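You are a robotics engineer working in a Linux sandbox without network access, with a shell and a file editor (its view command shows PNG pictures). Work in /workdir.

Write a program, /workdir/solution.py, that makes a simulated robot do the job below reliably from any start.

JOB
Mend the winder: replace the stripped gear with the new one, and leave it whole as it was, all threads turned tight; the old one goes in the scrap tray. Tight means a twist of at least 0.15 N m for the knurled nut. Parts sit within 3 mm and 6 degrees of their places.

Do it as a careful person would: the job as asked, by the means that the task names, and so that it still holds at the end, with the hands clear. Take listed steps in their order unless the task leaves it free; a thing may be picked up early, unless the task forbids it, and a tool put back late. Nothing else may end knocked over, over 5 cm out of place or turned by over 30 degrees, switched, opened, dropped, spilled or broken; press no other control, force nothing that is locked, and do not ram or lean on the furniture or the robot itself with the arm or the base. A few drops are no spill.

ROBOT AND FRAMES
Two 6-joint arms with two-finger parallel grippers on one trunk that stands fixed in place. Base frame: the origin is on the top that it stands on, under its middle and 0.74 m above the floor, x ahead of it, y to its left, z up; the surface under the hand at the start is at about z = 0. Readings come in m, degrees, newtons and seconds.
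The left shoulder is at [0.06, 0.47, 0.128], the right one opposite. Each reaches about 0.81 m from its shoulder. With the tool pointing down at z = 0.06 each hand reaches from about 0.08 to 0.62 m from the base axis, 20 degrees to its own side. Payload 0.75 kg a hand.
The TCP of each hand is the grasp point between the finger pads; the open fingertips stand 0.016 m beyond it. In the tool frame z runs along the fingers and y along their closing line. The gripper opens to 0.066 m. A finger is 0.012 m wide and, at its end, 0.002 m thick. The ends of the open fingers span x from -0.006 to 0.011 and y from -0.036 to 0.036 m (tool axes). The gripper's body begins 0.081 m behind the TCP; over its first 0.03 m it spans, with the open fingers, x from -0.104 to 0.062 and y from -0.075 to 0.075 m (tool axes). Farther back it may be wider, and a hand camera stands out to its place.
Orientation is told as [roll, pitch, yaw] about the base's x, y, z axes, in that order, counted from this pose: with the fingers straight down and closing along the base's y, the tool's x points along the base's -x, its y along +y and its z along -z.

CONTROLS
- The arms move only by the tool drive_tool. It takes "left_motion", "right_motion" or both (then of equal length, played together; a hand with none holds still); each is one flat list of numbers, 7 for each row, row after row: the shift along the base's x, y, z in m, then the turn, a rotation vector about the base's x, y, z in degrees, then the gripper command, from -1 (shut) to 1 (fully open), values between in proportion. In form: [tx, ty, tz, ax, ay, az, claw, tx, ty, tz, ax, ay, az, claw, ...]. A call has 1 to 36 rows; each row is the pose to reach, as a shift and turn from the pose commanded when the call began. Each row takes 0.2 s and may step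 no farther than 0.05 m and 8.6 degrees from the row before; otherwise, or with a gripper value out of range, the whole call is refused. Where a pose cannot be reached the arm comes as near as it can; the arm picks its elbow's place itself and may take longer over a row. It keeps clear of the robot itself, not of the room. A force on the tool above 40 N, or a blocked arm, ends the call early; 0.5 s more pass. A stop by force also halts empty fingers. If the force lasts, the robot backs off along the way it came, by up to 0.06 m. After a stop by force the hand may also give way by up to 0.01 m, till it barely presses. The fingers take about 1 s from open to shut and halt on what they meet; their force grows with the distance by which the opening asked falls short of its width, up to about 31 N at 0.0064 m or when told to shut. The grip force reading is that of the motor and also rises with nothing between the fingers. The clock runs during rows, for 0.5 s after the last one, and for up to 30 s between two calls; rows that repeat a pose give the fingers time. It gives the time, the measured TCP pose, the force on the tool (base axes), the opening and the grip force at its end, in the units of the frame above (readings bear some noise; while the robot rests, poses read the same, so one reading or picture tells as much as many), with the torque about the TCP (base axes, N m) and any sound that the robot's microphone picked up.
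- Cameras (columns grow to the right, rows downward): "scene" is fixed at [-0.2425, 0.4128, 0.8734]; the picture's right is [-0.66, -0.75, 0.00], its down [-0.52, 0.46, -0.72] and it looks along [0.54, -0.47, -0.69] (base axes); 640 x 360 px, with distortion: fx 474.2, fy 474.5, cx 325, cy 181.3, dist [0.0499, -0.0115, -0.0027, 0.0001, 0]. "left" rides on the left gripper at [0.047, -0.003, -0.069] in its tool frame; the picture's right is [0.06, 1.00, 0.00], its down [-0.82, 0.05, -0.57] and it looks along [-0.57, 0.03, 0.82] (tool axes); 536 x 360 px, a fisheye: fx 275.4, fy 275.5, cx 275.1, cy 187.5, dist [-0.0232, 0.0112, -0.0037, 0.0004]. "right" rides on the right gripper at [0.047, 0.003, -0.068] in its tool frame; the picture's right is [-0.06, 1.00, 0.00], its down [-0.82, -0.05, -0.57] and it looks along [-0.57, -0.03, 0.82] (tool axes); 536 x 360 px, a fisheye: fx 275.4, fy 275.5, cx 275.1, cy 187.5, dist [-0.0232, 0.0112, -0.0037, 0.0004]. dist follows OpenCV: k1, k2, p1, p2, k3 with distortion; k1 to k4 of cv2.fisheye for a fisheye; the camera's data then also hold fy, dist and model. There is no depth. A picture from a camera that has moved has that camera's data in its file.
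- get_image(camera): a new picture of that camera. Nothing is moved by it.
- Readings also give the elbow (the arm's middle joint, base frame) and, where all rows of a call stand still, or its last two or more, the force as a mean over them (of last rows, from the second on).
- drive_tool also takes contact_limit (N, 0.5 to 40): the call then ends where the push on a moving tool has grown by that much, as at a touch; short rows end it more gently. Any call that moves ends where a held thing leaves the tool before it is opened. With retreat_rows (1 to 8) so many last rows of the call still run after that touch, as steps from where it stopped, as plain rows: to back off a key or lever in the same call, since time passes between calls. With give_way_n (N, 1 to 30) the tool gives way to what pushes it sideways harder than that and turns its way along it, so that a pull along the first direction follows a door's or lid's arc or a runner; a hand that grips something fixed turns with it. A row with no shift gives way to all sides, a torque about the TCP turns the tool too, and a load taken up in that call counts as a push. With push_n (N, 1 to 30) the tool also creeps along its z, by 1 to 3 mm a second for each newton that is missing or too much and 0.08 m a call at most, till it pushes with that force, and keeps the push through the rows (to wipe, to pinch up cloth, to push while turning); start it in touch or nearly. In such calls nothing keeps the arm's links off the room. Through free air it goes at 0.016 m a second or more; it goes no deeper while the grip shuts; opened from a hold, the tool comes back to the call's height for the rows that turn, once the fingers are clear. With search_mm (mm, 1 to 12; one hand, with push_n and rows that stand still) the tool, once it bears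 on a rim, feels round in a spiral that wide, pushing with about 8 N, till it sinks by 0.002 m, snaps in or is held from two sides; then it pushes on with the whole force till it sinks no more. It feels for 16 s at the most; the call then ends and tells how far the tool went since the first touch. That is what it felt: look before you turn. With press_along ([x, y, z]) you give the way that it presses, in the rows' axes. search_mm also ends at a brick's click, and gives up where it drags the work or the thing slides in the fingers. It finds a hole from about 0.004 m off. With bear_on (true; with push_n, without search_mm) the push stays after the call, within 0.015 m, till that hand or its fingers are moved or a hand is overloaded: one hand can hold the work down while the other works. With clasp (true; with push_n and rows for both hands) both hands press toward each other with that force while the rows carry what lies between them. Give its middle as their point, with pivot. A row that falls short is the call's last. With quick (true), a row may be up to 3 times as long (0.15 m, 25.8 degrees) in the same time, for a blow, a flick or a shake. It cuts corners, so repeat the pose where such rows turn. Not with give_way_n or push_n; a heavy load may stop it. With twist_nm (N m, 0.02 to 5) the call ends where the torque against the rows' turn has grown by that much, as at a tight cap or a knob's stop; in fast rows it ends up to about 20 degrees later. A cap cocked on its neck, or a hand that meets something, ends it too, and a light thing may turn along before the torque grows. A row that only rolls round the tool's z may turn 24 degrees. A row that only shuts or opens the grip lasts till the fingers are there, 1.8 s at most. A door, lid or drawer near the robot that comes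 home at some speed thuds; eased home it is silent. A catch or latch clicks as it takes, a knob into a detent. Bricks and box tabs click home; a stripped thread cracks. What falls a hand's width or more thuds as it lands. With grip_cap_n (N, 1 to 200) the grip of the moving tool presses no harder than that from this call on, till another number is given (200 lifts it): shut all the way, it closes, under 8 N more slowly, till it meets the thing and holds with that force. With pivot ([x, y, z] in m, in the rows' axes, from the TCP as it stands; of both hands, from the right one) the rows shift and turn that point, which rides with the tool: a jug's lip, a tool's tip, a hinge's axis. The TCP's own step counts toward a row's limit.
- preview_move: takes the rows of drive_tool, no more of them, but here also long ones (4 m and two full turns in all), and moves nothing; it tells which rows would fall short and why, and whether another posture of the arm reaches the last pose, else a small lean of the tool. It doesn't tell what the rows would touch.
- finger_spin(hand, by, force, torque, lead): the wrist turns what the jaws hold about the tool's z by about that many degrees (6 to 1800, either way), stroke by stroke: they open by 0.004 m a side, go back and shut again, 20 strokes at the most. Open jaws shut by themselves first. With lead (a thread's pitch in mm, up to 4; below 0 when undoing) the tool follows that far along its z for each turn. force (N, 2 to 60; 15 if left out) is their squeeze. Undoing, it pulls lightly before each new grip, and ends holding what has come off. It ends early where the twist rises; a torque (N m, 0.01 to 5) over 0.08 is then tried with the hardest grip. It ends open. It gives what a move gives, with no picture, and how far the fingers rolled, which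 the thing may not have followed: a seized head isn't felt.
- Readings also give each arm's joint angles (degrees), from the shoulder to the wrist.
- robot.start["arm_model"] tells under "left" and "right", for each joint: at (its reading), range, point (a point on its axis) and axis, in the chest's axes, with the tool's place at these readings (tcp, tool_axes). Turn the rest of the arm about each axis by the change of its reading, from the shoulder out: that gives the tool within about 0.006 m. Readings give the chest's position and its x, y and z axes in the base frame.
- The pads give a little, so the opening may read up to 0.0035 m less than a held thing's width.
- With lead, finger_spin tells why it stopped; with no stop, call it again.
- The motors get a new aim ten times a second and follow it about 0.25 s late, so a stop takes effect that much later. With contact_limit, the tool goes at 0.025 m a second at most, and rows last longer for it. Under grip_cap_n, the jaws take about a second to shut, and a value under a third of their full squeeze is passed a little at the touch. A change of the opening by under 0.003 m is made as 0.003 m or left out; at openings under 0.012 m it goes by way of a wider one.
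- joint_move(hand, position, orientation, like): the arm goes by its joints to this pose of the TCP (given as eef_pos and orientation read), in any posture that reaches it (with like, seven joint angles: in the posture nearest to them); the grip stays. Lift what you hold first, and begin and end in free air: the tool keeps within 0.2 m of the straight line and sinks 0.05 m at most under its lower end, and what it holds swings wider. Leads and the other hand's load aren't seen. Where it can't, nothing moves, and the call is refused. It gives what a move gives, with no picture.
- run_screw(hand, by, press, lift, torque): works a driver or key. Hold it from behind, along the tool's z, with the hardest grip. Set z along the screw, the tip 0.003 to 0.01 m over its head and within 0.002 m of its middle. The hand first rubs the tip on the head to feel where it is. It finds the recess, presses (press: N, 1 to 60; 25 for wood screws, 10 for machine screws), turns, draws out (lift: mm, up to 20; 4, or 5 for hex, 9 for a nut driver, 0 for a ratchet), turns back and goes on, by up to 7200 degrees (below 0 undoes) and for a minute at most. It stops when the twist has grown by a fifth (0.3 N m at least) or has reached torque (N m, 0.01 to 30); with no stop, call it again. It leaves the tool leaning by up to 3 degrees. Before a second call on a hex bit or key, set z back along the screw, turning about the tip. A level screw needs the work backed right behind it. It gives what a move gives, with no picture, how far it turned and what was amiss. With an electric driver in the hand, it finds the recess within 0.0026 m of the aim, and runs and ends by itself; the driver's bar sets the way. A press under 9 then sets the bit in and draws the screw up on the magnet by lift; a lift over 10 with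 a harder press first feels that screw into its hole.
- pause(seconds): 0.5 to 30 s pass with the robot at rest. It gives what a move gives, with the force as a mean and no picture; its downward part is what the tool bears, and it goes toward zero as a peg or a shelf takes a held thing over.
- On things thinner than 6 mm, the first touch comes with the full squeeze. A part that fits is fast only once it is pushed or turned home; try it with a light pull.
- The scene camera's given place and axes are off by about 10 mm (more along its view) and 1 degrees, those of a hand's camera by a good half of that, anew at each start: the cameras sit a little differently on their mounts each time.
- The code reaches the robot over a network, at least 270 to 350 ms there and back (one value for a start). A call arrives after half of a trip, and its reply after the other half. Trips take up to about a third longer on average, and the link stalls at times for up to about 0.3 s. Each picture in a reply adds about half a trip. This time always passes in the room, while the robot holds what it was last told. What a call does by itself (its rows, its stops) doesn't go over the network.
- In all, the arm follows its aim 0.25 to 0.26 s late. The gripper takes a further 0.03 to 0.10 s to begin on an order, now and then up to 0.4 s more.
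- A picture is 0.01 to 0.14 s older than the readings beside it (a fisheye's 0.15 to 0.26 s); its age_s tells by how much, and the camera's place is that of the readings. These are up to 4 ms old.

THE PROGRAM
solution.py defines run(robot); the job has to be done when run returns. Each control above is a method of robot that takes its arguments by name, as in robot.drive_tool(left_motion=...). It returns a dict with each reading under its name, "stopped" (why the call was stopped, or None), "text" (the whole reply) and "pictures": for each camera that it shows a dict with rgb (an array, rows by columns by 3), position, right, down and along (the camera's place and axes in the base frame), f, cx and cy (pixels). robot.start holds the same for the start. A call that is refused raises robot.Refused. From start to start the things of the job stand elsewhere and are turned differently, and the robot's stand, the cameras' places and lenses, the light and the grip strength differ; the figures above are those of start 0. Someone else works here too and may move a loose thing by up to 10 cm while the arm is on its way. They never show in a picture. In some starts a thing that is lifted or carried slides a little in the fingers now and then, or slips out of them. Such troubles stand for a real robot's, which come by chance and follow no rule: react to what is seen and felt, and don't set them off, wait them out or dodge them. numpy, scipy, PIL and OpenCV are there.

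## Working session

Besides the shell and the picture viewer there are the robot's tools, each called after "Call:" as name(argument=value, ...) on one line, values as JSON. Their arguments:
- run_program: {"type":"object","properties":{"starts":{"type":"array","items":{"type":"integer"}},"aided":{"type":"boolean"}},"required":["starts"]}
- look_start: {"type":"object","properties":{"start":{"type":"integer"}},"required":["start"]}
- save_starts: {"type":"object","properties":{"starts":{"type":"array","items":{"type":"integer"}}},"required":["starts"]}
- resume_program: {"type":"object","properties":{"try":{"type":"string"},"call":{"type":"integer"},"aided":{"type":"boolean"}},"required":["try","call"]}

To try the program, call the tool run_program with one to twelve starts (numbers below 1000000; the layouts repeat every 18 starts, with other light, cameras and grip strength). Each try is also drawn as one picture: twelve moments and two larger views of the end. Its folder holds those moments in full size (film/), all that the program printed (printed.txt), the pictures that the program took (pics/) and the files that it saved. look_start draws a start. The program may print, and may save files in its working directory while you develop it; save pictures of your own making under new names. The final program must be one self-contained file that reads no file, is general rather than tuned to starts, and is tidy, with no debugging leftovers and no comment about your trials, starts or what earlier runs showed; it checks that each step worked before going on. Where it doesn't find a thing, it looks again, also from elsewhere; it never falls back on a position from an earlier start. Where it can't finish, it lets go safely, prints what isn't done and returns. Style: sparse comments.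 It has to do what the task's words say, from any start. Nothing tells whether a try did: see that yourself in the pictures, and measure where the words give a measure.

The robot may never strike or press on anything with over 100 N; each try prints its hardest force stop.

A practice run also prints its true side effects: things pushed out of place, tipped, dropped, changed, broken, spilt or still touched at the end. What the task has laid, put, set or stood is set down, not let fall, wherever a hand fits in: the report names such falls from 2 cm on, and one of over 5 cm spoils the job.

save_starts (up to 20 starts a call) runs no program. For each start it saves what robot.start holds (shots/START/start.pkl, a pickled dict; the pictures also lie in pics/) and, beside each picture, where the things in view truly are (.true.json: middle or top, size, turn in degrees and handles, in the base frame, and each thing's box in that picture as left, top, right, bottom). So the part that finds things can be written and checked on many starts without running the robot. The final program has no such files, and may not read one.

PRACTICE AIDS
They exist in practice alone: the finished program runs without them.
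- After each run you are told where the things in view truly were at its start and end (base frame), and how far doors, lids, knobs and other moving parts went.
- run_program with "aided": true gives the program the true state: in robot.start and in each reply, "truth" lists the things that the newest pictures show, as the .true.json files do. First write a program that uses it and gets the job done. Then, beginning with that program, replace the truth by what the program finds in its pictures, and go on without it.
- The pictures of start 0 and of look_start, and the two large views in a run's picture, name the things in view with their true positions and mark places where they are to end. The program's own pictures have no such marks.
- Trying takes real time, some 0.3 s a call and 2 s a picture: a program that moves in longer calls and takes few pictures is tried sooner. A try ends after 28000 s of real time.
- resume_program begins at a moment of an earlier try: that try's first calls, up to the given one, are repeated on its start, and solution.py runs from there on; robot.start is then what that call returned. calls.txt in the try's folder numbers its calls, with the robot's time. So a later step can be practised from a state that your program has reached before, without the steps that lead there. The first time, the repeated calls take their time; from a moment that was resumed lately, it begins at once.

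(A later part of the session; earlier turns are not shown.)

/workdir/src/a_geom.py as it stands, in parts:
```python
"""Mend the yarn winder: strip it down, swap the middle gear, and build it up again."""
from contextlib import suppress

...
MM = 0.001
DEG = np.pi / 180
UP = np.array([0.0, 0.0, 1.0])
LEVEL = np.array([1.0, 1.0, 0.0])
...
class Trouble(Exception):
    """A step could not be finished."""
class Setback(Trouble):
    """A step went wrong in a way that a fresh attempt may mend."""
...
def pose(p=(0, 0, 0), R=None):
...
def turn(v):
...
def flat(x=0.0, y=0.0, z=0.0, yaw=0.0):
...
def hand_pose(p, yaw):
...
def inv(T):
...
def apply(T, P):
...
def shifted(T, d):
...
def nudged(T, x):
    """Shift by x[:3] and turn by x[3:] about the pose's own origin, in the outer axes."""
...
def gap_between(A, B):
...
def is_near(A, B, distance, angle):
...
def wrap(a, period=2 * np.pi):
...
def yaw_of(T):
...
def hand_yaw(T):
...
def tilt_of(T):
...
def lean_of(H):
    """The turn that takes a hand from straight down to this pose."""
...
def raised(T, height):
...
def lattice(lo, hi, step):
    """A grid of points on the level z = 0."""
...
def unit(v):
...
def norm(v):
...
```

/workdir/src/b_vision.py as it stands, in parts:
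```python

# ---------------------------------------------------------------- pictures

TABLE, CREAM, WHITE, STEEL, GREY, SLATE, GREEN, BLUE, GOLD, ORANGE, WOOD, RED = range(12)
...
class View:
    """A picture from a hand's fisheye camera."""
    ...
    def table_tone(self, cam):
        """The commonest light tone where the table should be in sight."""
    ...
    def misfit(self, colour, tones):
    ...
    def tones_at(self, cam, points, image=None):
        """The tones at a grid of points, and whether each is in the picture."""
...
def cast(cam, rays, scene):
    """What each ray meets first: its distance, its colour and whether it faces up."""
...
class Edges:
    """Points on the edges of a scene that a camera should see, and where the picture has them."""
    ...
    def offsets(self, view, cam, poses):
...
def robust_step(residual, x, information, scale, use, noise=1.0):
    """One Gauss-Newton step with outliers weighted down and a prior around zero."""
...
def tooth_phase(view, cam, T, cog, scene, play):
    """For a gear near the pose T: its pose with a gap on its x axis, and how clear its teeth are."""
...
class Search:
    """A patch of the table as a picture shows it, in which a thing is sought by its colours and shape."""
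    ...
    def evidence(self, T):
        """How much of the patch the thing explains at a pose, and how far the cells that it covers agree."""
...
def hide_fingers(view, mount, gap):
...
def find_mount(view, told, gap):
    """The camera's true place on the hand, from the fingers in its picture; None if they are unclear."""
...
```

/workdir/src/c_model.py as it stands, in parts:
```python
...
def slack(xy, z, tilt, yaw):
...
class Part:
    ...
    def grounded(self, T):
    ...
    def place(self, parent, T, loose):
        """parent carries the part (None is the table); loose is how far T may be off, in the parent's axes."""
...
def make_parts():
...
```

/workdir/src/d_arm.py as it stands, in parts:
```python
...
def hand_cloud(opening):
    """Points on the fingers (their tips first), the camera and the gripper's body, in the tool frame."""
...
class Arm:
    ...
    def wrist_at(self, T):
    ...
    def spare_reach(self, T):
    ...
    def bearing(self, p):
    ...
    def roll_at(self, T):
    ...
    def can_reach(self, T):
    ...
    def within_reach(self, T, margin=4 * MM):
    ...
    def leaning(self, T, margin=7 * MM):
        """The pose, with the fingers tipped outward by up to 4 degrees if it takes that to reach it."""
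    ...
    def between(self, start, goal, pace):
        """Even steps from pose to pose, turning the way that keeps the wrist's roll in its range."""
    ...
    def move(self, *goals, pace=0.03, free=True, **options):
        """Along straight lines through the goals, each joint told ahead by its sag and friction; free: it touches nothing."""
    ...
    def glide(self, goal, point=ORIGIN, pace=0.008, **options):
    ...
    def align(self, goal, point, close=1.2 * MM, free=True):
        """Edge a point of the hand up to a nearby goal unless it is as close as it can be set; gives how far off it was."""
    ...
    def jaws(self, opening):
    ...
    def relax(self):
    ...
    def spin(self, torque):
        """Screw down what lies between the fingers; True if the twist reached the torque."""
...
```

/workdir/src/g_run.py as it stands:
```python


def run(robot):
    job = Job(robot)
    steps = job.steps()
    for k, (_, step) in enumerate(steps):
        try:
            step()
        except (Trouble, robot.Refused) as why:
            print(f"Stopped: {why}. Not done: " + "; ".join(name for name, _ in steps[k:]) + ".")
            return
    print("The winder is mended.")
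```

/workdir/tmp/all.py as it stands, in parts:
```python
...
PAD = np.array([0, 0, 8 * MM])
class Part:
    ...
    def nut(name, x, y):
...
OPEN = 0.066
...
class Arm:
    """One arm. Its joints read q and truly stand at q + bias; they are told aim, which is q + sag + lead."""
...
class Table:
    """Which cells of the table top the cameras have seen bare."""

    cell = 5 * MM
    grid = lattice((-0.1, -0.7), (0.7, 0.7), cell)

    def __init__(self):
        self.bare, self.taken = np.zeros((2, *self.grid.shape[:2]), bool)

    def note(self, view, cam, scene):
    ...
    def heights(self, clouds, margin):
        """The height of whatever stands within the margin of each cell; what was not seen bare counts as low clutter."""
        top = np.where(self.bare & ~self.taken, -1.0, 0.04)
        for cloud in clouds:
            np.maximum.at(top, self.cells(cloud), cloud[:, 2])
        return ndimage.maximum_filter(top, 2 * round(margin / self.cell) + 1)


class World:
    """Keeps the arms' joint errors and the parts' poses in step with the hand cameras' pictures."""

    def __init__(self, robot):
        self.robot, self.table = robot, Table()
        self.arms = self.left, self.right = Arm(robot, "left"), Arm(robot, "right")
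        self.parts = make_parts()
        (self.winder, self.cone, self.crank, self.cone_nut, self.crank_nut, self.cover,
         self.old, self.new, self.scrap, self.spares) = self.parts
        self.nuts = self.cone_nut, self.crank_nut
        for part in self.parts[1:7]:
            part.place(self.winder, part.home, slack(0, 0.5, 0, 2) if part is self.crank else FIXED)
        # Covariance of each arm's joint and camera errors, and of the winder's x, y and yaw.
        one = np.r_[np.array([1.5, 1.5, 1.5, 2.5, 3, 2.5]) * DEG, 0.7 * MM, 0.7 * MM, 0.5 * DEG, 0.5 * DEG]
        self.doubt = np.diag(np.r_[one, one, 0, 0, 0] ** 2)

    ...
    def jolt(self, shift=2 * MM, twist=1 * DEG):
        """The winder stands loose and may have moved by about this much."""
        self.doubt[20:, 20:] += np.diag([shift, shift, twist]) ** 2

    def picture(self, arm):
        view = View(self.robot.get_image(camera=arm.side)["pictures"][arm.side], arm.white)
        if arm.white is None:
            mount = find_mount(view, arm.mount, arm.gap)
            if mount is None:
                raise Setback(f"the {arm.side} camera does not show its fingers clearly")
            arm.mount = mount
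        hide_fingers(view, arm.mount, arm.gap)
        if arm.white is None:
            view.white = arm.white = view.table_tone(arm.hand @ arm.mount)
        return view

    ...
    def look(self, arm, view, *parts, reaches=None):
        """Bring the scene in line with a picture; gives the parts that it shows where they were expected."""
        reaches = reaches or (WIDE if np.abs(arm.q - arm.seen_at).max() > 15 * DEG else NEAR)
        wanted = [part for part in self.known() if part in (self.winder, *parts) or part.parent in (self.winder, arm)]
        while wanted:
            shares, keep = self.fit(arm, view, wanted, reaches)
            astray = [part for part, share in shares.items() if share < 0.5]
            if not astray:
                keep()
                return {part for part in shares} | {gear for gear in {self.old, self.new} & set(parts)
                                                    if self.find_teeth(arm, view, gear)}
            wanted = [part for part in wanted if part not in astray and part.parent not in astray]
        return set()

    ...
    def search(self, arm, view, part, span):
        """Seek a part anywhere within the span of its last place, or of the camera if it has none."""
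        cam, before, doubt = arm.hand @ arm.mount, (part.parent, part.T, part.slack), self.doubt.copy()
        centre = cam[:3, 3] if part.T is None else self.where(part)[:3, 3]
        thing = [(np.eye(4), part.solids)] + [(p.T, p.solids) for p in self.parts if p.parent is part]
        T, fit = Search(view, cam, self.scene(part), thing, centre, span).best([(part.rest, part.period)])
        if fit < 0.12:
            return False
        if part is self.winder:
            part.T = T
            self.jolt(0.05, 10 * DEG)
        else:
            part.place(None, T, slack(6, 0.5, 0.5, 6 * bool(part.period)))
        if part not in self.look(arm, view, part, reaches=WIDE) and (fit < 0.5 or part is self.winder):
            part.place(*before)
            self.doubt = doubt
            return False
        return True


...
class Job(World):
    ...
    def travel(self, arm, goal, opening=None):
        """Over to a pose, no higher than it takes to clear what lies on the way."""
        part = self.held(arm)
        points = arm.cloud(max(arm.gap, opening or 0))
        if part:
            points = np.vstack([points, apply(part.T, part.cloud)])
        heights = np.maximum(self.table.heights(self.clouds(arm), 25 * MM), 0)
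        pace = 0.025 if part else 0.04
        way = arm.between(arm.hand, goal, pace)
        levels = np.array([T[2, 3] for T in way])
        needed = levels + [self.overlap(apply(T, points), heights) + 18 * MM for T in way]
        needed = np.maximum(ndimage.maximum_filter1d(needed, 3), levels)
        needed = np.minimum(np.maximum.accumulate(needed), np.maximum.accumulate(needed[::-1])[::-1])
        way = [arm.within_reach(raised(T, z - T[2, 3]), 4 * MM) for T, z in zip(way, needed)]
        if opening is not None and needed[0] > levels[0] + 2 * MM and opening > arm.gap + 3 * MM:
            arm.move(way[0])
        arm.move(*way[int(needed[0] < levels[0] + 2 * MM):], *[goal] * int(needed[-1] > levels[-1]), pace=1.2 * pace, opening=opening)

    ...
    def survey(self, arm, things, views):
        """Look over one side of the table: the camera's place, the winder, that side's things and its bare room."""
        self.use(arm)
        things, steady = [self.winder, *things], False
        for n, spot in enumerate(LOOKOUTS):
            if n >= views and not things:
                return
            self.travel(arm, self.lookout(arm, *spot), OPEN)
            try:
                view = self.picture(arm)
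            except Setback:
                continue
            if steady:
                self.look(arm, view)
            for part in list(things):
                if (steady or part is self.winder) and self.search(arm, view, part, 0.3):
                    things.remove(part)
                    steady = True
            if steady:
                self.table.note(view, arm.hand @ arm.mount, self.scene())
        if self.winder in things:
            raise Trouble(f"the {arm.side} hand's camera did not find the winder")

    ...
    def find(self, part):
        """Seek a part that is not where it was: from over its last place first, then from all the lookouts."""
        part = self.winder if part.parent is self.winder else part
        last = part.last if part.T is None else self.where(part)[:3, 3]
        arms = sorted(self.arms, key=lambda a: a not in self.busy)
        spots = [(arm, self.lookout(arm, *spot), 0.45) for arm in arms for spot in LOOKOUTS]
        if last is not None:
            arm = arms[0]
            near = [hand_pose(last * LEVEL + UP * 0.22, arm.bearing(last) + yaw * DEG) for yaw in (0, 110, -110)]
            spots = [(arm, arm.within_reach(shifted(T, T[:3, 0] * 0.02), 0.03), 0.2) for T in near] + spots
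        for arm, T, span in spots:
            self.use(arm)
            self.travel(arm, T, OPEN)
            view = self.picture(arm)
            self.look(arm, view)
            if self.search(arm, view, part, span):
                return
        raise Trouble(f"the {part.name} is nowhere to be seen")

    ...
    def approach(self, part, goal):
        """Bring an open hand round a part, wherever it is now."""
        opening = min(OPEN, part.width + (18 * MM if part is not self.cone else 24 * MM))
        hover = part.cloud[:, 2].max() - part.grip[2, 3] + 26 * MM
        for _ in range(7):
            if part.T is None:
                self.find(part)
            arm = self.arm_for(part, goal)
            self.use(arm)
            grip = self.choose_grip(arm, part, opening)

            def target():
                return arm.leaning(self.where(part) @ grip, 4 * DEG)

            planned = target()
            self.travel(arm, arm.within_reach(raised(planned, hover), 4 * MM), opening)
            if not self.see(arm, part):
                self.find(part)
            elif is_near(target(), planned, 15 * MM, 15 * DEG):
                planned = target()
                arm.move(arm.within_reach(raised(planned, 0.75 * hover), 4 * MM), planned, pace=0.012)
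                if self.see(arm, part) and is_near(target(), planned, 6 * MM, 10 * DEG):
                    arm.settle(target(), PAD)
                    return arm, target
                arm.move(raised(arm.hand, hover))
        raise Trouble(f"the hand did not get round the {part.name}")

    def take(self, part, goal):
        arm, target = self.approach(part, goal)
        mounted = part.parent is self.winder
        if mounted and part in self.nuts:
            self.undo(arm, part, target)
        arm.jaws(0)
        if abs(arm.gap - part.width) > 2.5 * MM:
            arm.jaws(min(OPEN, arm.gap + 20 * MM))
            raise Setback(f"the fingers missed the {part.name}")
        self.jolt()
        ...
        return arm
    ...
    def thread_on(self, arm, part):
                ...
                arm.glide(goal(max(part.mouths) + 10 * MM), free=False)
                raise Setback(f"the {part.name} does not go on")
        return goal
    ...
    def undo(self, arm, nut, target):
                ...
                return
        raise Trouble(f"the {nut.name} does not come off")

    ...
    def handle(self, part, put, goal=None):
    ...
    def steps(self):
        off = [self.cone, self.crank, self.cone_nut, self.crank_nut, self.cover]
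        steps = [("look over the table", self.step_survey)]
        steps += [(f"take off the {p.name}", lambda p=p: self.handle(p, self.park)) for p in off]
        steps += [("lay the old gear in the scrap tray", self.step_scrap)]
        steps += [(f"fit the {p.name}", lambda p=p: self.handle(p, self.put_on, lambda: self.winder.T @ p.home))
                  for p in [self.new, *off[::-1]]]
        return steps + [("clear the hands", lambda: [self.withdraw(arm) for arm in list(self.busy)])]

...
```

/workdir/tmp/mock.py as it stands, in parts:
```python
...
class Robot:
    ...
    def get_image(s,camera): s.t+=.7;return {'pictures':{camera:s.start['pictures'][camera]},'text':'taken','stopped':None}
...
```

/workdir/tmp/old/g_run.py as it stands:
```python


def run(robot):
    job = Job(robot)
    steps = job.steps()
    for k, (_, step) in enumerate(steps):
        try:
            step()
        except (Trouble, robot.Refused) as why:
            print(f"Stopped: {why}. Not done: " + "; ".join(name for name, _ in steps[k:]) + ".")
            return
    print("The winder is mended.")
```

```bash
cd /workdir; cat > src/e_world.py <<'E'


# ---------------------------------------------------------------- what is where

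TIP = pose((0, 0, 0.014))
FINE, NEAR, WIDE, WIDEST = (3.5, 3, 2.5), (8, 5, 3, 2.5), (14, 10, 7, 5, 3, 2.5), (20, 16, 14, 10, 7, 5, 3, 2.5)


class Table:
    """Which cells of the table top the cameras have seen bare."""

    cell = 5 * MM
    grid = lattice((-0.1, -0.7), (0.7, 0.7), cell)

    def __init__(self):
        self.bare, self.taken = np.zeros((2, *self.grid.shape[:2]), bool)

    def note(self, view, cam, scene):
        light = view.raw[..., 2]
        plain = (view.misfit(TABLE, view.raw) < 12) & (np.abs(light - cv2.medianBlur(light, 5)) < 0.04)
        plain &= cv2.morphologyEx(light, cv2.MORPH_GRADIENT, np.ones((3, 3))) < 0.13
        plain, seen = view.tones_at(cam, self.grid, cv2.blur(plain.astype(np.float32), (3, 3)))
        ways = apply(inv(cam), self.grid)
        seen = ndimage.binary_erosion(seen, iterations=2) & (np.linalg.norm(ways, axis=2) < 1.6 * cam[2, 3])
        uncovered = cast(cam, unit(ways.reshape(-1, 3)), scene)[1].reshape(seen.shape) == TABLE
        self.bare |= seen & uncovered & (plain > 0.5)
        self.taken |= seen & ndimage.binary_erosion(uncovered, iterations=3) & (plain < 0.5)

    def cells(self, points):
        index = np.round((points[..., :2] - self.grid[0, 0, :2]) / self.cell).astype(int)
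        return tuple(np.moveaxis(index.clip(0, np.array(self.bare.shape) - 1), -1, 0))

    def heights(self, clouds, margin, clutter=0.04):
        """The height of whatever stands within the margin of each cell; what was not seen bare counts as low clutter."""
        top = np.where(self.bare & ~self.taken, 0.0, clutter)
        for cloud in clouds:
            np.maximum.at(top, self.cells(cloud), np.maximum(cloud[:, 2], MM))
        return ndimage.maximum_filter(top, 2 * round(margin / self.cell) + 1)

    def depths(self, points, heights):
        """How far each point lies under the top of things."""
        return heights[self.cells(points)] - points[..., 2]


class World:
    """Keeps the arms' joint errors and the parts' poses in step with the hand cameras' pictures."""

    def __init__(self, robot):
        self.robot, self.table = robot, Table()
        self.arms = self.left, self.right = Arm(robot, "left"), Arm(robot, "right")
        self.parts = make_parts()
        (self.winder, self.cone, self.crank, self.cone_nut, self.crank_nut, self.cover,
         self.old, self.new, self.scrap, self.spares) = self.parts
        self.nuts = self.cone_nut, self.crank_nut
        for part in self.parts[1:7]:
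            self.seat(part, 0)
        # Covariance of each arm's joint and camera errors, and of the winder's x, y and yaw.
        one = np.r_[np.array([1.5, 1.5, 1.5, 2.5, 3, 2.5]) * DEG, 0.7 * MM, 0.7 * MM, 0.5 * DEG, 0.5 * DEG]
        self.doubt = np.diag(np.r_[one, one, 0, 0, 0] ** 2)

    def seat(self, part, yaw):
        turns = part is self.crank or bool(part.cog)
        part.place(self.winder, flat(*part.home[:3, 3], yaw * turns), slack(0.3, 0.5, 0, 2) * turns)
        part.seated = True

    def where(self, thing):
        if thing is None:
            return np.eye(4)
        return thing.hand if isinstance(thing, Arm) else self.where(thing.parent) @ thing.T

    def cloud(self, part):
        return apply(self.where(part), part.cloud)

    def lose(self, part):
        if part is not self.winder:
            part.place(None, self.where(part), TUMBLED)
            part.seated, part.fallen = False, part.grip is not None
        part.lost = True

    def known(self, *without):
        if self.winder.T is None:
            return []
        return [part for part in self.parts if (part is self.winder or not part.lost)
                and part not in without and part.parent not in without]

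    def scene(self, *without):
        return [(self.where(part), part.solids) for part in self.known(*without)]

    def clouds(self, *without):
        return [self.cloud(part) for part in self.known(*without)]

    def held(self, arm):
        return next((part for part in self.parts if part.parent is arm), None)

    def jolt(self, shift=2 * MM, twist=1 * DEG):
        """The winder stands loose and may have moved by about this much."""
        self.doubt = self.doubt + np.diag(np.r_[np.zeros(20), shift, shift, twist] ** 2)

    # ------------------------------------------------------------ looking

    def picture(self, arm):
        view = View(self.robot.get_image(camera=arm.side)["pictures"][arm.side], arm.white)
        if arm.white is None:
            mount = find_mount(view, arm.mount, arm.gap)
            if mount is None:
                raise Setback(f"the {arm.side} camera does not show its fingers clearly")
            arm.mount = mount
        hide_fingers(view, arm.mount, arm.gap)
        if arm.white is None:
            view.white = arm.white = view.table_tone(arm.hand @ arm.mount)
        return view

    def find_teeth(self, arm, view, gear):
        play = np.clip(3 * gear.slack[0], 1.5 * MM, 7 * MM)
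        T, clear = tooth_phase(view, arm.hand @ arm.mount, self.where(gear), gear.cog, self.scene(), play)
        gear.cog.edges = clear > 0.025
        if gear.cog.edges:
            gear.T = inv(self.where(gear.parent)) @ T
        return gear.cog.edges

    def fit(self, arm, view, wanted, reaches):
        """Fit arm, winder and loose parts to a picture. Gives each part's share of edges found, and a way to take the fit back."""
        if wanted[0].cog and self.find_teeth(arm, view, wanted[0]):
            reaches = FINE
        known, own = self.known(), slice(0, 6) if arm is self.left else slice(10, 16)
        loose = [part for part in wanted if part.slack.any()]
        prior = np.diag(np.concatenate([np.zeros(23)] + [part.slack[part.slack > 0] for part in loose]) ** 2)
        prior[:23, :23] = self.doubt
        prior[own, own] += np.eye(6) * (0.08 * DEG + min(0.012 * np.abs(arm.q - arm.seen_at)[:3].sum(), 0.5 * DEG)) ** 2
        prior[20:23, 20:23] += np.diag([0.2 * MM, 0.2 * MM, 0.1 * DEG]) ** 2
        information, doubt, seen_at = np.linalg.inv(prior), self.doubt, arm.seen_at
        arms_before, before = [(a.bias, a.mount) for a in self.arms], {part: part.T for part in known}

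        def put(x):
            for a, (bias, mount), y in zip(self.arms, arms_before, (x[:10], x[10:20])):
                a.bias = bias + y[:6]
                a.mount = nudged(TIP, np.r_[y[6:8], 0, y[8:10], 0]) @ inv(TIP) @ mount
            self.winder.T, k = nudged(before[self.winder], np.r_[x[20:22], 0, 0, 0, x[22]]), 23
            for part in loose:
                d, free = np.zeros(6), part.slack > 0
                d[free], k = x[k:k + free.sum()], k + free.sum()
                part.T = nudged(before[part], d)
            hand = arm.hand
            return hand @ arm.mount, [hand @ part.T if part.parent is arm else self.where(part) for part in known]

        def take_back():
            put(0 * x)
            self.doubt, arm.seen_at = doubt, seen_at

        x = np.zeros(len(prior))
        for reach in reaches:
            edges = Edges(view, put(x)[0], self.scene(), [known.index(part) for part in wanted], reach)
            x, H = robust_step(lambda y: edges.offsets(view, *put(y)), x, information, 0.25 * reach, edges.found)
        good, shares = edges.found & (np.abs(edges.offsets(view, *put(x))) < 1.2), {}
        for part in wanted:
            mine = np.isin(edges.owner, [i for i, p in enumerate(known) if part in (p, p.parent)])
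            if mine.sum() >= 10:
                shares[part] = good[mine].mean()
        if self.winder in shares:
            self.doubt, arm.seen_at = np.linalg.inv(H)[:23, :23], arm.q
        return shares, take_back

    def match(self, arm, view, wanted, reaches, least=0.5):
        """Fit as many of the wanted parts as the picture bears out; gives those."""
        while wanted:
            shares, take_back = self.fit(arm, view, wanted, reaches)
            astray = [part for part, share in shares.items() if share < (least if part is self.winder else 0.5)]
            if not astray:
                return set(shares)
            take_back()
            wanted = [part for part in wanted if part not in astray and part.parent not in astray]
        return set()

    def look(self, arm, view, *parts, reaches=None, least=0.5):
        """Bring the scene in line with a picture; gives the parts that it shows where they were expected."""
        reaches = reaches or (WIDE if np.abs(arm.q - arm.seen_at).max() > 15 * DEG else NEAR)
        wanted = [part for part in self.known() if part in (self.winder, *parts) or part.parent in (self.winder, arm)]
        seen = self.match(arm, view, [part for part in wanted if not part.cog], reaches, least)
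        for gear in wanted:
            if gear.cog and gear in (*parts, self.held(arm)) and (self.match(arm, view, [gear], reaches) or gear.cog.edges):
                seen.add(gear)
        return seen

    # ------------------------------------------------------------ seeking

    def patch(self, arm, view, part, span):
        cam = arm.hand @ arm.mount
        centre = cam[:3, 3] if part.T is None else self.cloud(part).mean(0)
        if span:
            centre = centre * LEVEL + UP * min(part.cloud[:, 2].mean(), 0.03)
        thing = [(np.eye(4), part.solids)] + [(p.T, p.solids) for p in self.parts if p.parent is part]
        return Search(view, cam, self.scene(part), thing, centre, span)

    def yaws(self, part, rest):
        """The turns at which to seek a part; the two that look much alike end for end keep to their last one."""
        if part in (self.winder, self.cover) and part.T is not None:
            return yaw_of(self.where(part)) + np.arange(-60, 61, 15) * DEG
        return np.arange(0, part.period or (2 * np.pi if abs(rest[2, 2]) < 0.99 else 0.1), 15 * DEG)

    def search_winder(self, arm, view, span):
        winder, before, doubt = self.winder, self.winder.T, self.doubt
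        T, fit = self.patch(arm, view, winder, span).best(winder.rests[0], self.yaws(winder, winder.rests[0]))
        if fit > 0.12:
            winder.T = T
            self.jolt(0.05, 10 * DEG)
            if winder in self.look(arm, view, reaches=WIDE, least=0.6):
                winder.lost = False
                return True
        winder.T, self.doubt = before, doubt
        return False

    def search(self, arm, view, part, span):
        """Seek a part anywhere within the span of its last place, or of the camera if it has none."""
        if part is self.winder:
            return self.search_winder(arm, view, span)
        patch, before, lost = self.patch(arm, view, part, span), (part.parent, part.T, part.slack), part.lost
        guesses = [(*patch.best(rest, self.yaws(part, rest)), None, TUMBLED if part.fallen else 1.5 * LAID)
                   for rest in (part.rests if part.fallen else part.rests[:1])]
        if part.fallen:
            home = raised(part.home, min(part.strokes_out, 6) * MM)
            guesses.append((home, patch.evidence(self.winder.T @ home)[1], self.winder, MOUNTED))
        best, found = 0, None
        for T, fit, parent, loose in guesses:
            if fit > max(0.12, 0.4 * max(guess[1] for guess in guesses)):
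                part.place(parent, T, loose)
                shares, take_back = self.fit(arm, view, [part], WIDE)
                share = shares.get(part, 0)
                T = part.T if share > 0.5 else T
                take_back()
                score = patch.evidence(self.where(parent) @ T)[0] * (0.5 + share) * (1.2 if parent else 1)
                if score > best and max(share, fit) > 0.5:
                    best, found = score, (parent, T, loose)
        part.place(*(found or before))
        if not found:
            part.lost = lost
            return False
        self.look(arm, view, part, reaches=WIDE)
        return True

    def see(self, arm, part, mounted=False):
        """Look at a part, and at the winder if the part is on it or meant for it; what has moved is sought nearby."""
        view = self.picture(arm)
        seen = self.look(arm, view, part)
        if (mounted or part.parent is self.winder) and self.winder not in seen:
            if not self.search(arm, view, self.winder, 0.12):
                self.lose(self.winder)
                return False
            seen = self.look(arm, view, part)
        if part in seen:
            return True
        if part.parent is arm:
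            part.slack = 4 * HELD
            seen, part.slack = self.look(arm, view, part, reaches=WIDEST), HELD
            return part in seen
        if part.parent is None:
            found = self.search(arm, view, part, 0.12)
        else:
            found = self.patch(arm, view, part, 0).evidence(self.where(part))[1] > 0.4
        if not found:
            self.lose(part)
        return found

    def check(self, arm, part, mounted=False):
        if not self.see(arm, part, mounted):
            raise Setback(f"the {'winder' if self.winder.lost else part.name} is not where it should be")
E
cat > src/f_job.py <<'E'


# ---------------------------------------------------------------- choosing grips and places

POLE = lattice((-0.025, -0.025), (0.025, 0.025), 0.01).reshape(-1, 3) + UP
TURNS = np.arange(-180, 180, 15) * DEG
SWING = 160 * DEG
MARGIN = 15 * MM


class Planner(World):
    def __init__(self, robot):
        super().__init__(robot)
        self.busy = set(self.arms)

    def levels(self, way, points, heights):
        """The heights at which a way clears what lies under it, with no dip between."""
        levels = np.array([T[2, 3] for T in way])
        needed = levels + [self.table.depths(apply(T, points), heights).max() + MARGIN for T in way]
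        needed = np.maximum(ndimage.maximum_filter1d(needed, 3), levels)
        return np.minimum(np.maximum.accumulate(needed), np.maximum.accumulate(needed[::-1])[::-1])

    def best_stance(self, arm, part, options, opening, rise):
        """Of options (a cost, a hand's pose, a result) the least crowded and stretched one that the arm can take and rise from."""
        heights, points = self.table.heights(self.clouds(part) + [POLE], 10 * MM, 0), hand_cloud(opening)

        def cost(H):
            crowding = np.maximum(self.table.depths(apply(H, points), heights), 0)
            return (0.5 * crowding[:4].max() + 3 * crowding[4:].max() + max(0, 25 * MM - arm.spare_reach(raised(H, rise)))
                    + 0.1 * max(0, abs(arm.roll_at(H)) - SWING))

        for total, H, result in sorted(((c + cost(H), H, result) for c, H, result in options), key=lambda option: option[0]):
            if arm.can_reach(arm.leaning(raised(H, rise))):
                return total, result
        return np.inf, None

    def choose_seat(self, arm, part, goal, hand):
        """The cost and the turn with which a part, held so, is best brought to a goal."""
        yaws = [0] if part.period else np.arange(part.cog.teeth) * 2 * np.pi / part.cog.teeth if part.cog else TURNS
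        hands = [goal @ flat(yaw=yaw) @ hand for yaw in yaws]
        options = [(0.005 * abs(arm.roll_at(H)), H, yaw) for H, yaw in zip(hands, yaws)]
        return self.best_stance(arm, part, options, part.grip.opening, part.mouths[0] + 4 * MM - goal[2, 3])

    def upright_grips(self, arm, part, lean):
        T = self.where(part)
        liked = arm.bearing(T[:3, 3])
        if part.parent is self.winder:
            liked = liked - SWING if part in self.nuts else yaw_of(self.winder.T) + np.pi
        yaws = [0] if part is self.crank else [0, np.pi] if part.period else liked - yaw_of(T) + TURNS
        hands = [part.grip.hand(yaw, lean) for yaw in yaws]
        return [(0.01 * abs(wrap(hand_yaw(T @ hand) - liked)) + 0.03 * lean, T @ hand, hand) for hand in hands]

    def righting_grips(self, part):
        """Grips with the jaws level and the hand leaning so that it can stand the part up with the least lean after."""
        T, options = self.where(part), []
        for yaw in np.arctan2(T[2, 1], T[2, 0]) + TURNS:
            for lean in np.arange(-180, 180, 5) * DEG if abs((T @ part.handle.hand(yaw))[2, 1]) < 0.12 else ():
                hand = part.handle.hand(yaw, lean)
                if norm(lean_of(T @ hand)) < min(43 * DEG, tilt_of(T) / 2):
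                    options.append((0.1 * abs(lean) + 0.1 * abs((T @ hand)[2, 1]), T @ hand, hand))
        return options

    def choose_grip(self, part, goal):
        """The arm, the grip and the hand's pose on a part, and whether the part can go to its goal so."""
        T, choices = self.where(part), []
        upright = tilt_of(T) < 33 * DEG or part.handle is None
        grip, rise = part.grip if upright else part.handle, max(part.mouths[0] + 4 * MM - T[2, 3], 0) if part.parent else 20 * MM
        for arm in self.arms:
            for lean in np.array([0, 8, 16, 23, 30] if upright and part.cog else [0]) * DEG:
                options = self.upright_grips(arm, part, lean) if upright else self.righting_grips(part)
                cost, hand = self.best_stance(arm, part, options, grip.opening, rise)
                if hand is not None:
                    onward = self.choose_seat(arm, part, goal, hand)[0] if upright and goal is not None else 0
                    cost += min(onward, 0.15) + 0.005 * (arm not in self.busy) + 0.003 * (arm is self.left)
                    choices.append((cost, arm, grip, hand, upright and onward < 0.15))
        if not choices:
            raise Trouble(f"the {part.name} is out of reach")
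        return min(choices, key=lambda choice: choice[0])[1:]

    def lyings(self, part, hand):
        """The ways to lay a held part, each with a cost: upright, or as nearly so as the hand's lean allows."""
        lean = lean_of(part.rests[0] @ hand)
        for short in {max(0, norm(lean) - most * DEG) for most in (67, 55, 42)}:
            lying = part.grounded(pose(R=turn(-unit(lean) * short)) @ part.rests[0])
            for yaw in TURNS[::2]:
                yield 0.6 * short, flat(yaw=yaw) @ lying

    def choose_spot(self, arm, part, hand, also_taken=()):
        """A bare place near the winder to lay a part, by a low way, in easy reach and with room for the hand."""
        clouds = self.clouds(part, arm, *[p for p in (self.cone, self.crank) if p.parent is self.winder]) + [POLE]
        heights, crowded = self.table.heights(clouds, MARGIN), self.table.heights(clouds + list(also_taken), 10 * MM)
        room = ndimage.distance_transform_edt(crowded == 0) * self.table.cell
        start, home = self.where(part), self.winder.T @ part.home
        spots = self.table.grid[::3, ::3].reshape(-1, 3)
        spots = spots[room[self.table.cells(spots)] > 0]
        outline = np.vstack([part.cloud, apply(hand, hand_cloud(part.grip.opening + 10 * MM)[:4])])
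        choices = []
        for extra, lying in self.lyings(part, hand):
            H, prints = lying @ hand, np.unique(np.round(apply(lying, outline) * LEVEL, 2), axis=0)
            clear = room[self.table.cells(spots[:, None] + prints)].min(1)
            out = np.linalg.norm((spots + arm.wrist_at(H) - arm.shoulder)[:, :2], axis=1)
            roll = wrap(arm.bearing(spots + H[:3, 3]) - hand_yaw(H))
            cost = (extra + np.linalg.norm(spots - home[:3, 3], axis=1) + 6 * np.maximum(25 * MM - clear, 0)
                    + 3 * np.maximum(np.abs(out - 0.36) - 0.13, 0) + 0.02 * abs(wrap(hand_yaw(H) - hand_yaw(start @ hand)))
                    + 0.3 * np.maximum(np.abs(roll) - 130 * DEG, 0))
            choices += [(cost[k], shifted(lying, spots[k])) for k in np.argsort(cost)[:60] if clear[k] > 0]
        best, points = (1.5, None), np.vstack([hand_cloud(part.grip.opening), apply(inv(hand), part.cloud)])
        for cost, T in sorted(choices, key=lambda choice: choice[0]):
            G = T @ hand
            if cost > best[0]:
                break
            crowding = self.table.depths(apply(G, hand_cloud(part.grip.opening + 10 * MM)[4:]), heights).max()
            if crowding < -3 * MM and arm.spare_reach(G) > 25 * MM:
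                peak = self.levels(arm.between(start @ hand, G, 0.03), points, heights).max() - (start @ hand)[2, 3]
                cost += 3 * max(0, peak - 20 * MM - max(0, part.mouths[0] - start[2, 3]))
                if cost < best[0] and arm.can_reach(G):
                    best = cost, T
        if best[1] is None:
            raise Trouble(f"there is no room to lay the {part.name}")
        return best[1]
E
cat > src/g_job.py <<'E'


# ---------------------------------------------------------------- the work

LOOKOUTS = [(0.18, 0.12, 0), (0.36, 0.28, 0), (0.20, 0.36, 0), (0.30, 0.12, -60), (0.26, 0.20, -130), (0.40, 0.42, 0)]
STROKES = 7
TWIST = 0.24


class Job(Planner):
    def use(self, arm):
        for other in self.busy - {arm}:
            self.withdraw(other)
        self.busy.add(arm)

    def withdraw(self, arm):
        self.travel(arm, arm.rest, OPEN)
        self.busy.discard(arm)

    def travel(self, arm, goal, opening=None):
        """Over to a pose, no higher than it takes to clear what lies on the way."""
        part, points = self.held(arm), hand_cloud(max(arm.gap, opening or 0))
        if part:
            points, opening = np.vstack([points, apply(part.T, part.cloud)]), None
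        pace = 0.025 if part else 0.035
        way = arm.between(arm.hand, goal, pace)
        levels = self.levels(way, points, self.table.heights(self.clouds(arm), MARGIN if part else MARGIN + 5 * MM))
        climb, descend = levels[[0, -1]] > np.array([way[0][2, 3], goal[2, 3]]) + 2 * MM
        way = [arm.within_reach(raised(T, z - T[2, 3])) for T, z in zip(way, levels)] + [arm.within_reach(goal)] * descend.item()
        if climb and (opening or 0) > arm.gap + 3 * MM:
            arm.move(way[0])
            climb = False
        arm.move(*way[0 if climb else 1:], pace=1.2 * pace, opening=opening)

    def lower(self, arm, goal, enough, push=8.0, steps=5, step=3 * MM):
        """Down to the goal and on, till the hand is at the height that is enough (True), bears on something or snaps it home."""
        arm.snapped = False
        for k in range(steps):
            target = raised(goal, -step * k)
            arm.glide(target, pace=5 * MM, free=False)
            if arm.hand[2, 3] < enough:
                return True
            if arm.snapped or arm.borne > push and arm.hand[2, 3] > target[2, 3] + 1.5 * MM:
                break
        return False

    def over(self, part, H):
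        """The hand's pose, drawn back square to its jaws till the fingertips are well above the part."""
        back = unit(UP - H[:3, 1] * H[2, 1])
        height = self.cloud(part)[:, 2].max() + 18 * MM - apply(H, hand_cloud(0)[:4])[:, 2].min()
        return shifted(H, back * height / back[2])

    # ------------------------------------------------------------ finding

    def lookout(self, arm, x, y, yaw):
        side = np.sign(arm.shoulder[1])
        return hand_pose((x, side * y, 0.3), side * yaw * DEG)

    def survey(self, arm, things, views):
        """Look over one side of the table: the camera's place, the winder, that side's things and its bare room."""
        self.use(arm)
        things = [self.winder, *things]
        for n, spot in enumerate(LOOKOUTS):
            if n >= views and not things:
                return
            self.travel(arm, self.lookout(arm, *spot), OPEN)
            with suppress(Setback):
                view = self.picture(arm)
                if self.winder not in things:
                    self.look(arm, view)
                for part in list(things):
                    if (part is self.winder or self.winder not in things) and self.search(arm, view, part, 0.3):
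                        things.remove(part)
                if self.winder not in things:
                    self.table.note(view, arm.hand @ arm.mount, self.scene())
        if self.winder in things:
            raise Trouble(f"the {arm.side} hand's camera did not find the winder")

    def seek_from(self, arm, H, part, span):
        self.use(arm)
        self.travel(arm, H, OPEN)
        view = self.picture(arm)
        self.look(arm, view)
        return self.search(arm, view, part, span)

    def view_of(self, arms, part, height, yaw):
        """An arm and its hand's pose for a look down on the place where a part is or was."""
        p = self.cloud(part).mean(0) * LEVEL + UP * height
        poses = {arm: hand_pose(p, arm.bearing(p) + yaw * DEG) @ flat(0.015) for arm in arms}
        arm = max(arms, key=lambda a: min(a.spare_reach(poses[a]), 0.02) + 0.03 * (a in self.busy))
        return arm, arm.within_reach(poses[arm], 0.02)

    def find(self, part):
        """Seek a lost part from over its last place first, then from all the lookouts; a fallen one again from close by."""
        arms = [arm for arm in self.arms if self.held(arm)] or sorted(self.arms, key=lambda arm: arm not in self.busy)
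        views = [(*self.view_of(arms, part, 0.22, yaw), 0.2) for yaw in (0, 110, -110) if part.T is not None]
        for arm, H, span in views + [(arm, self.lookout(arm, *spot), 0.45) for arm in arms for spot in LOOKOUTS]:
            if self.seek_from(arm, H, part, span):
                height = self.cloud(part)[:, 2].max() + 0.05 + 0.4 * np.ptp(part.cloud[:, 0])
                if not part.fallen or any(self.seek_from(*self.view_of(arms, part, height, yaw), part, 0.03) for yaw in (50, -70)):
                    return
                self.lose(part)
        raise Trouble(f"the {part.name} is nowhere to be seen")

    # ------------------------------------------------------------ picking up

    def approach(self, part, goal=None):
        """Bring an open hand round a part, wherever it is now."""
        for _ in range(5):
            arm, grip, hand, direct = self.choose_grip(part, goal)
            self.use(arm)

            def target():
                return arm.leaning(self.where(part) @ hand)

            planned = target()
            self.travel(arm, self.over(part, planned), grip.opening)
            self.check(arm, part)
            if is_near(target(), planned, 15 * MM, 15 * DEG):
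                planned = target()
                above = arm.within_reach(nudged(planned, 0.75 * gap_between(self.over(part, planned), planned)))
                arm.move(above, planned, pace=0.01, **({"contact_limit": 20} if part.fallen else {}))
                self.check(arm, part)
                if is_near(target(), planned, 7 * MM, 10 * DEG):
                    arm.align(target(), PAD, close=1.5 * MM)
                    return arm, grip, direct
                arm.move(arm.within_reach(self.over(part, arm.hand)), pace=0.02)
        raise Setback(f"the hand did not get round the {part.name}")

    def take(self, part, goal):
        """Pick a part up; gives the arm and whether it holds the part fit for its goal."""
        arm, grip, direct = self.approach(part, goal)
        mounted = part.parent is self.winder
        if mounted and part in self.nuts:
            self.undo(arm, part)
        else:
            arm.jaws(0)
        if abs(arm.gap - grip.width) > 2 * MM + 0.05 * grip.width:
            raise Setback(f"the fingers missed the {part.name}")
        if mounted and part is self.old:
            self.new.home = flat(*part.home[:3, 3], yaw_of(part.T))
        self.jolt()
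        T = inv(arm.hand) @ self.where(part)
        part.place(arm, shifted(T, [0, -(T @ grip.T)[1, 3], 0]), HELD)
        part.seated, part.fallen = False, grip is part.handle
        self.see(arm, part)
        arm.rise(max(part.mouths[0] + 8 * MM - self.where(part)[2, 3] if mounted else 0, 15 * MM), pace=0.008)
        self.check(arm, part, mounted)
        return arm, direct

    def shift(self, part, goal, put):
        arm, direct = self.take(part, goal)
        (put if direct else self.park)(arm, part)

    # ------------------------------------------------------------ setting down

    def let_go(self, arm, part):
        arm.jaws(arm.gap + 18 * MM)
        arm.move(arm.within_reach(self.over(part, arm.hand)), pace=0.02)

    def set_down(self, arm, part, spot):
        self.travel(arm, raised(spot @ inv(part.T), MARGIN))
        self.see(arm, part)
        G = spot @ inv(part.T)
        self.lower(arm, raised(G, -1 * MM), G[2, 3] - 15 * MM, 7, 7)
        arm.relax()
        part.place(None, shifted(spot, (self.where(part) - spot)[:3, 3] * LEVEL), LAID)
        self.let_go(arm, part)
        if part.fallen:
            self.lose(part)
        else:
            self.see(arm, part)

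    def park(self, arm, part):
        kept = []
        if self.cover.parent is self.winder and self.new.parent is not self.winder:
            with suppress(Trouble):
                kept = [apply(self.choose_spot(self.right, self.cover, self.cover.grip.hand()), self.cover.cloud)]
        self.set_down(arm, part, self.choose_spot(arm, part, inv(part.T), kept))

    def tray_floor(self):
        return flat(*apply(self.scrap.T, UP * 4 * MM))

    def discard(self, arm, part):
        def spot():
            yaw = self.choose_seat(arm, part, self.tray_floor(), inv(part.T))[1]
            if yaw is None:
                raise Setback("the scrap tray is out of this hand's reach")
            return self.tray_floor() @ flat(yaw=yaw)

        self.travel(arm, raised(spot() @ inv(part.T), 55 * MM))
        self.check(arm, self.scrap)
        self.set_down(arm, part, spot())

    # ------------------------------------------------------------ fitting

    def thread_on(self, arm, part):
        """Thread a held part onto its shafts. Gives the hand's pose for each height of the part over the table."""
        for _ in range(3):
            yaw = self.choose_seat(arm, part, self.winder.T @ part.home, inv(part.T))[1]
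            if yaw is None:
                raise Setback("the winder is out of this hand's reach")

            def goal(height):
                return arm.leaning(self.winder.T @ part.home @ flat(0, 0, height - part.home[2, 3], yaw) @ inv(part.T), 4 * MM)

            self.travel(arm, goal(part.mouths[0] + 14 * MM))
            self.check(arm, part, mounted=True)
            if is_near(goal(part.mouths[0] + 14 * MM), arm.hand, 20 * MM, 15 * DEG):
                break
        for mouth in part.mouths:
            for attempt, tooth_shift in enumerate((0, 0, 4, 4, 4, 4)):
                yaw += tooth_shift * DEG * bool(part.cog and mouth == part.mouths[-1])
                free = mouth == part.mouths[0]
                arm.glide(goal(mouth + 3.5 * MM), part.T[:3, 3], free=free and not attempt)
                for _ in range(3):
                    self.check(arm, part, mounted=True)
                    if arm.align(goal(mouth + 3.5 * MM), part.T[:3, 3], 1 * MM, free) < 2.5 * MM:
                        break
                if self.lower(arm, goal(mouth - 5 * MM), goal(mouth - 3 * MM)[2, 3]):
                    break
                self.jolt()
            else:
                raise Setback(f"the {part.name} does not go on")
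        return goal

    def put_on(self, arm, part):
        goal, pressed = self.thread_on(arm, part), part in (self.cone, self.crank)
        seat = part.home[2, 3] + 6 * MM * (part in self.nuts)
        self.lower(arm, goal(seat - 1 * MM), goal(seat - 6 * MM)[2, 3], *((26, 12, 4 * MM) if pressed else (6, 6)))
        self.jolt()
        arm.relax()
        if not arm.snapped:
            self.check(arm, part, mounted=True)
            if self.where(part)[2, 3] > seat + 4 * MM:
                raise Setback(f"the {part.name} does not go home")
        part.place(self.winder, flat(*part.home[:2, 3], seat, yaw_of(inv(self.winder.T) @ self.where(part))), MOUNTED)
        if part in self.nuts:
            return self.tighten(arm, part)
        self.let_go(arm, part)
        if pressed and not arm.snapped:
            self.press_home(arm, part)
        self.check(arm, part)
        off = gap_between(part.T, part.home)
        if abs(off[2]) > 3 * MM or tilt_of(part.T) > 4 * DEG or part.period and abs(off[5]) > 5 * DEG:
            raise Setback(f"the {part.name} does not sit right")
        self.seat(part, yaw_of(part.T))

    def press_home(self, arm, part):
        """Press on a part's hub with the fingertips, for when the grip slid before the part snapped in."""
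        self.check(arm, part)
        top = apply(self.where(part), UP * part.cloud[np.hypot(*part.cloud[:, :2].T) < 15 * MM, 2].max())
        G, back = arm.leaning(hand_pose(top + UP * 16 * MM, hand_yaw(arm.hand))), arm.hand
        arm.jaws(0.55 * part.grip.width)
        arm.glide(raised(G, 5 * MM))
        self.lower(arm, G, G[2, 3] - 7 * MM, 30, 14)
        arm.relax()
        arm.move(back, pace=0.02, opening=part.grip.opening)

    # ------------------------------------------------------------ nuts

    def set_round(self, arm, nut):
        """Look at a nut on its stud and set the open hand round it, clear of the cover; gives the nut's height over that."""
        nut.place(self.winder, raised(nut.home, nut.T[2, 3] - nut.home[2, 3]), slack(0.3, 1.5, 0, 0))
        self.jolt(1 * MM, 0.5 * DEG)
        self.check(arm, nut)
        height = nut.T[2, 3] - nut.home[2, 3]
        T = self.winder.T @ raised(nut.home, 2 * MM + 0.7 * np.clip(height, 0, 6 * MM))
        G = arm.leaning(T @ nut.grip.hand(hand_yaw(arm.hand) - yaw_of(T)))
        for _ in range(3):
            arm.align(G, PAD, close=1.5 * MM)
            if is_near(arm.hand, G, 3 * MM, 4 * DEG):
                return height
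        raise Setback(f"the hand does not settle round the {nut.name}")

    def undo(self, arm, nut):
        """Unscrew a nut stroke by stroke; the fingers end shut on it."""
        for _ in range(2 * STROKES + 2):
            free = self.set_round(arm, nut) > 4 * MM and nut.strokes_out >= STROKES
            back = [] if free else [(-SWING, nut.grip.opening, 0), *[(SWING, nut.grip.opening, 0)] * 2]
            arm.roll((arm.aim[5], 0, 0), (-SWING, 0, 0), (-SWING, 0, 0), *back)
            nut.strokes_out += 1
            if free:
                return
        raise Trouble(f"the {nut.name} does not come off")

    def tighten(self, arm, nut):
        """Run a nut down by strokes of the wrist, and turn it tight by feel."""
        nut.strokes_out, dip = min(nut.strokes_out, STROKES), 2 * MM
        while True:
            arm.roll((arm.aim[5], nut.grip.opening, 0), *[(-SWING, nut.grip.opening, 0)] * 2)
            self.set_round(arm, nut)
            if nut.strokes_out <= 1:
                break
            turned = arm.roll((arm.aim[5], 0, 0), (arm.aim[5], 0, dip), (SWING, 0, dip), (SWING, 0, 0), twist_nm=0.15)
            nut.strokes_out = nut.strokes_out - 1 if turned else 1
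        for _ in range(5):
            tight = arm.spin(TWIST)
            height = self.set_round(arm, nut)
            if tight:
                break
        arm.rise(0.03, free=True)
        nut.strokes_out = 0
        if not tight or height > 3 * MM:
            raise Setback(f"the {nut.name} does not run down tight")
        self.seat(nut, 0)

    # ------------------------------------------------------------ steps: each makes one attempt, or gives True when it is done

    def look_round(self):
        self.withdraw(self.left)
        self.survey(self.right, [self.scrap], 3)
        self.survey(self.left, [self.spares, self.new], 1)
        for part in (self.scrap, self.new):
            if part.lost:
                self.find(part)
        return True

    def take_off(self, part):
        over_winder = (np.abs(apply(inv(self.winder.T), self.cloud(part))[:, :2]) < self.winder.cloud[:, :2].max(0)).all(1)
        return not over_winder.any() or self.shift(part, None, self.park)

    def scrap_old(self):
        in_tray = (np.abs(apply(inv(self.scrap.T), self.cloud(self.old).mean(0))[:2]) < [0.055, 0.045]).all()
        return in_tray and not self.old.fallen or self.shift(self.old, self.tray_floor(), self.discard)

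    def refit(self, part):
        if part.seated:
            return True
        if part in self.nuts and part.parent is self.winder and part.strokes_out:
            return self.tighten(self.approach(part)[0], part)
        return self.shift(part, self.winder.T @ part.home, self.put_on)

    def clear_hands(self):
        for arm in list(self.busy):
            self.withdraw(arm)
        return True

    def steps(self):
        off = [self.cone, self.crank, self.cone_nut, self.crank_nut, self.cover]
        return [("look over the table", self.look_round),
                *[(f"take off the {part.name}", partial(self.take_off, part)) for part in off],
                ("lay the old gear in the scrap tray", self.scrap_old),
                *[(f"fit the {part.name}", partial(self.refit, part)) for part in [self.new, *off[::-1]]],
                ("clear the hands", self.clear_hands)]

    def free_hands(self):
        """After a setback: back off, and lay aside what is still held."""
        self.jolt(5 * MM, 2 * DEG)
        for arm in list(self.busy):
            part = self.held(arm)
            arm.relax()
            if part and arm.gap < 5 * MM:
                self.lose(part)
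            if not self.held(arm):
                arm.jaws(arm.gap + 18 * MM * (arm.opening == 0))
            arm.rise(25 * MM, pace=0.01)
            if self.held(arm):
                if self.winder.lost:
                    self.find(self.winder)
                self.see(arm, part)
                self.park(arm, part)

    def carry_out(self, step):
        upset = False
        for _ in range(12):
            try:
                if upset:
                    self.free_hands()
                upset = False
                for part in self.parts:
                    if part.lost and part.T is not None:
                        self.find(part)
                if step():
                    return
            except Setback as why:
                print(f"Setback: {why}.")
                upset = True
        raise Trouble("the step kept going wrong")

    def give_up(self):
        with suppress(Trouble):
            self.free_hands()
        for arm in list(self.busy):
            with suppress(Trouble):
                part = self.held(arm)
                if part:
                    self.lower(arm, arm.hand, 0, steps=40, step=5 * MM)
                    arm.relax()
                    self.lose(part)
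                    self.let_go(arm, part)
                self.withdraw(arm)
E
rm src/g_run.py; cat > src/h_run.py <<'E'


def run(robot):
    job = Job(robot)
    steps = job.steps()
    for k, (_, step) in enumerate(steps):
        try:
            job.carry_out(step)
        except Trouble as why:
            job.give_up()
            print(f"Stopped: {why}. Not done: " + "; ".join(name for name, _ in steps[k:]) + ".")
            return
    print("The winder is mended.")
E
git mv 2>/dev/null; mv src/f_job.py src/f_plan.py; sed -i 's/^from contextlib import suppress/from contextlib import suppress\nfrom functools import partial/' src/a_geom.py; cat tmp/lay.py | head -20
```

```text
import json,glob,cv2,numpy as np
def things_of(s):
    things={}
    for f in glob.glob(f'/workdir/shots/{s}/pics/*.true.json'):
        j=json.load(open(f))
        j=j if isinstance(j,list) else j.get('things',j)
        for t in j:
            if 'centre' in t and 'yaw' in t and 'size' in t: things[(t['name'],tuple(t['centre']))]=t
    return list(things.values())
if __name__=='__main__':
  ims=[]
  for s in range(18):
    im=np.full((400,260,3),255,np.uint8)
    def px(p): return (int(20+p[0]*330),int(150-p[1]*330))
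    for c in ((0.06,-0.47),(0.06,0.47)):
        cv2.circle(im,px(c),int(0.585*330),(200,200,200)); cv2.circle(im,px(c),int(0.2*330),(200,200,200))
    cv2.circle(im,px((0,0)),17,(0,0,0))
    for t in things_of(s)+things_of(s+18):
        a=np.radians(t['yaw']);R=np.array([[np.cos(a),-np.sin(a)],[np.sin(a),np.cos(a)]])
        P=np.array([[1,1],[1,-1],[-1,-1],[-1,1]])*np.array(t['size'][:2])/2@R.T+t['centre'][:2]
```

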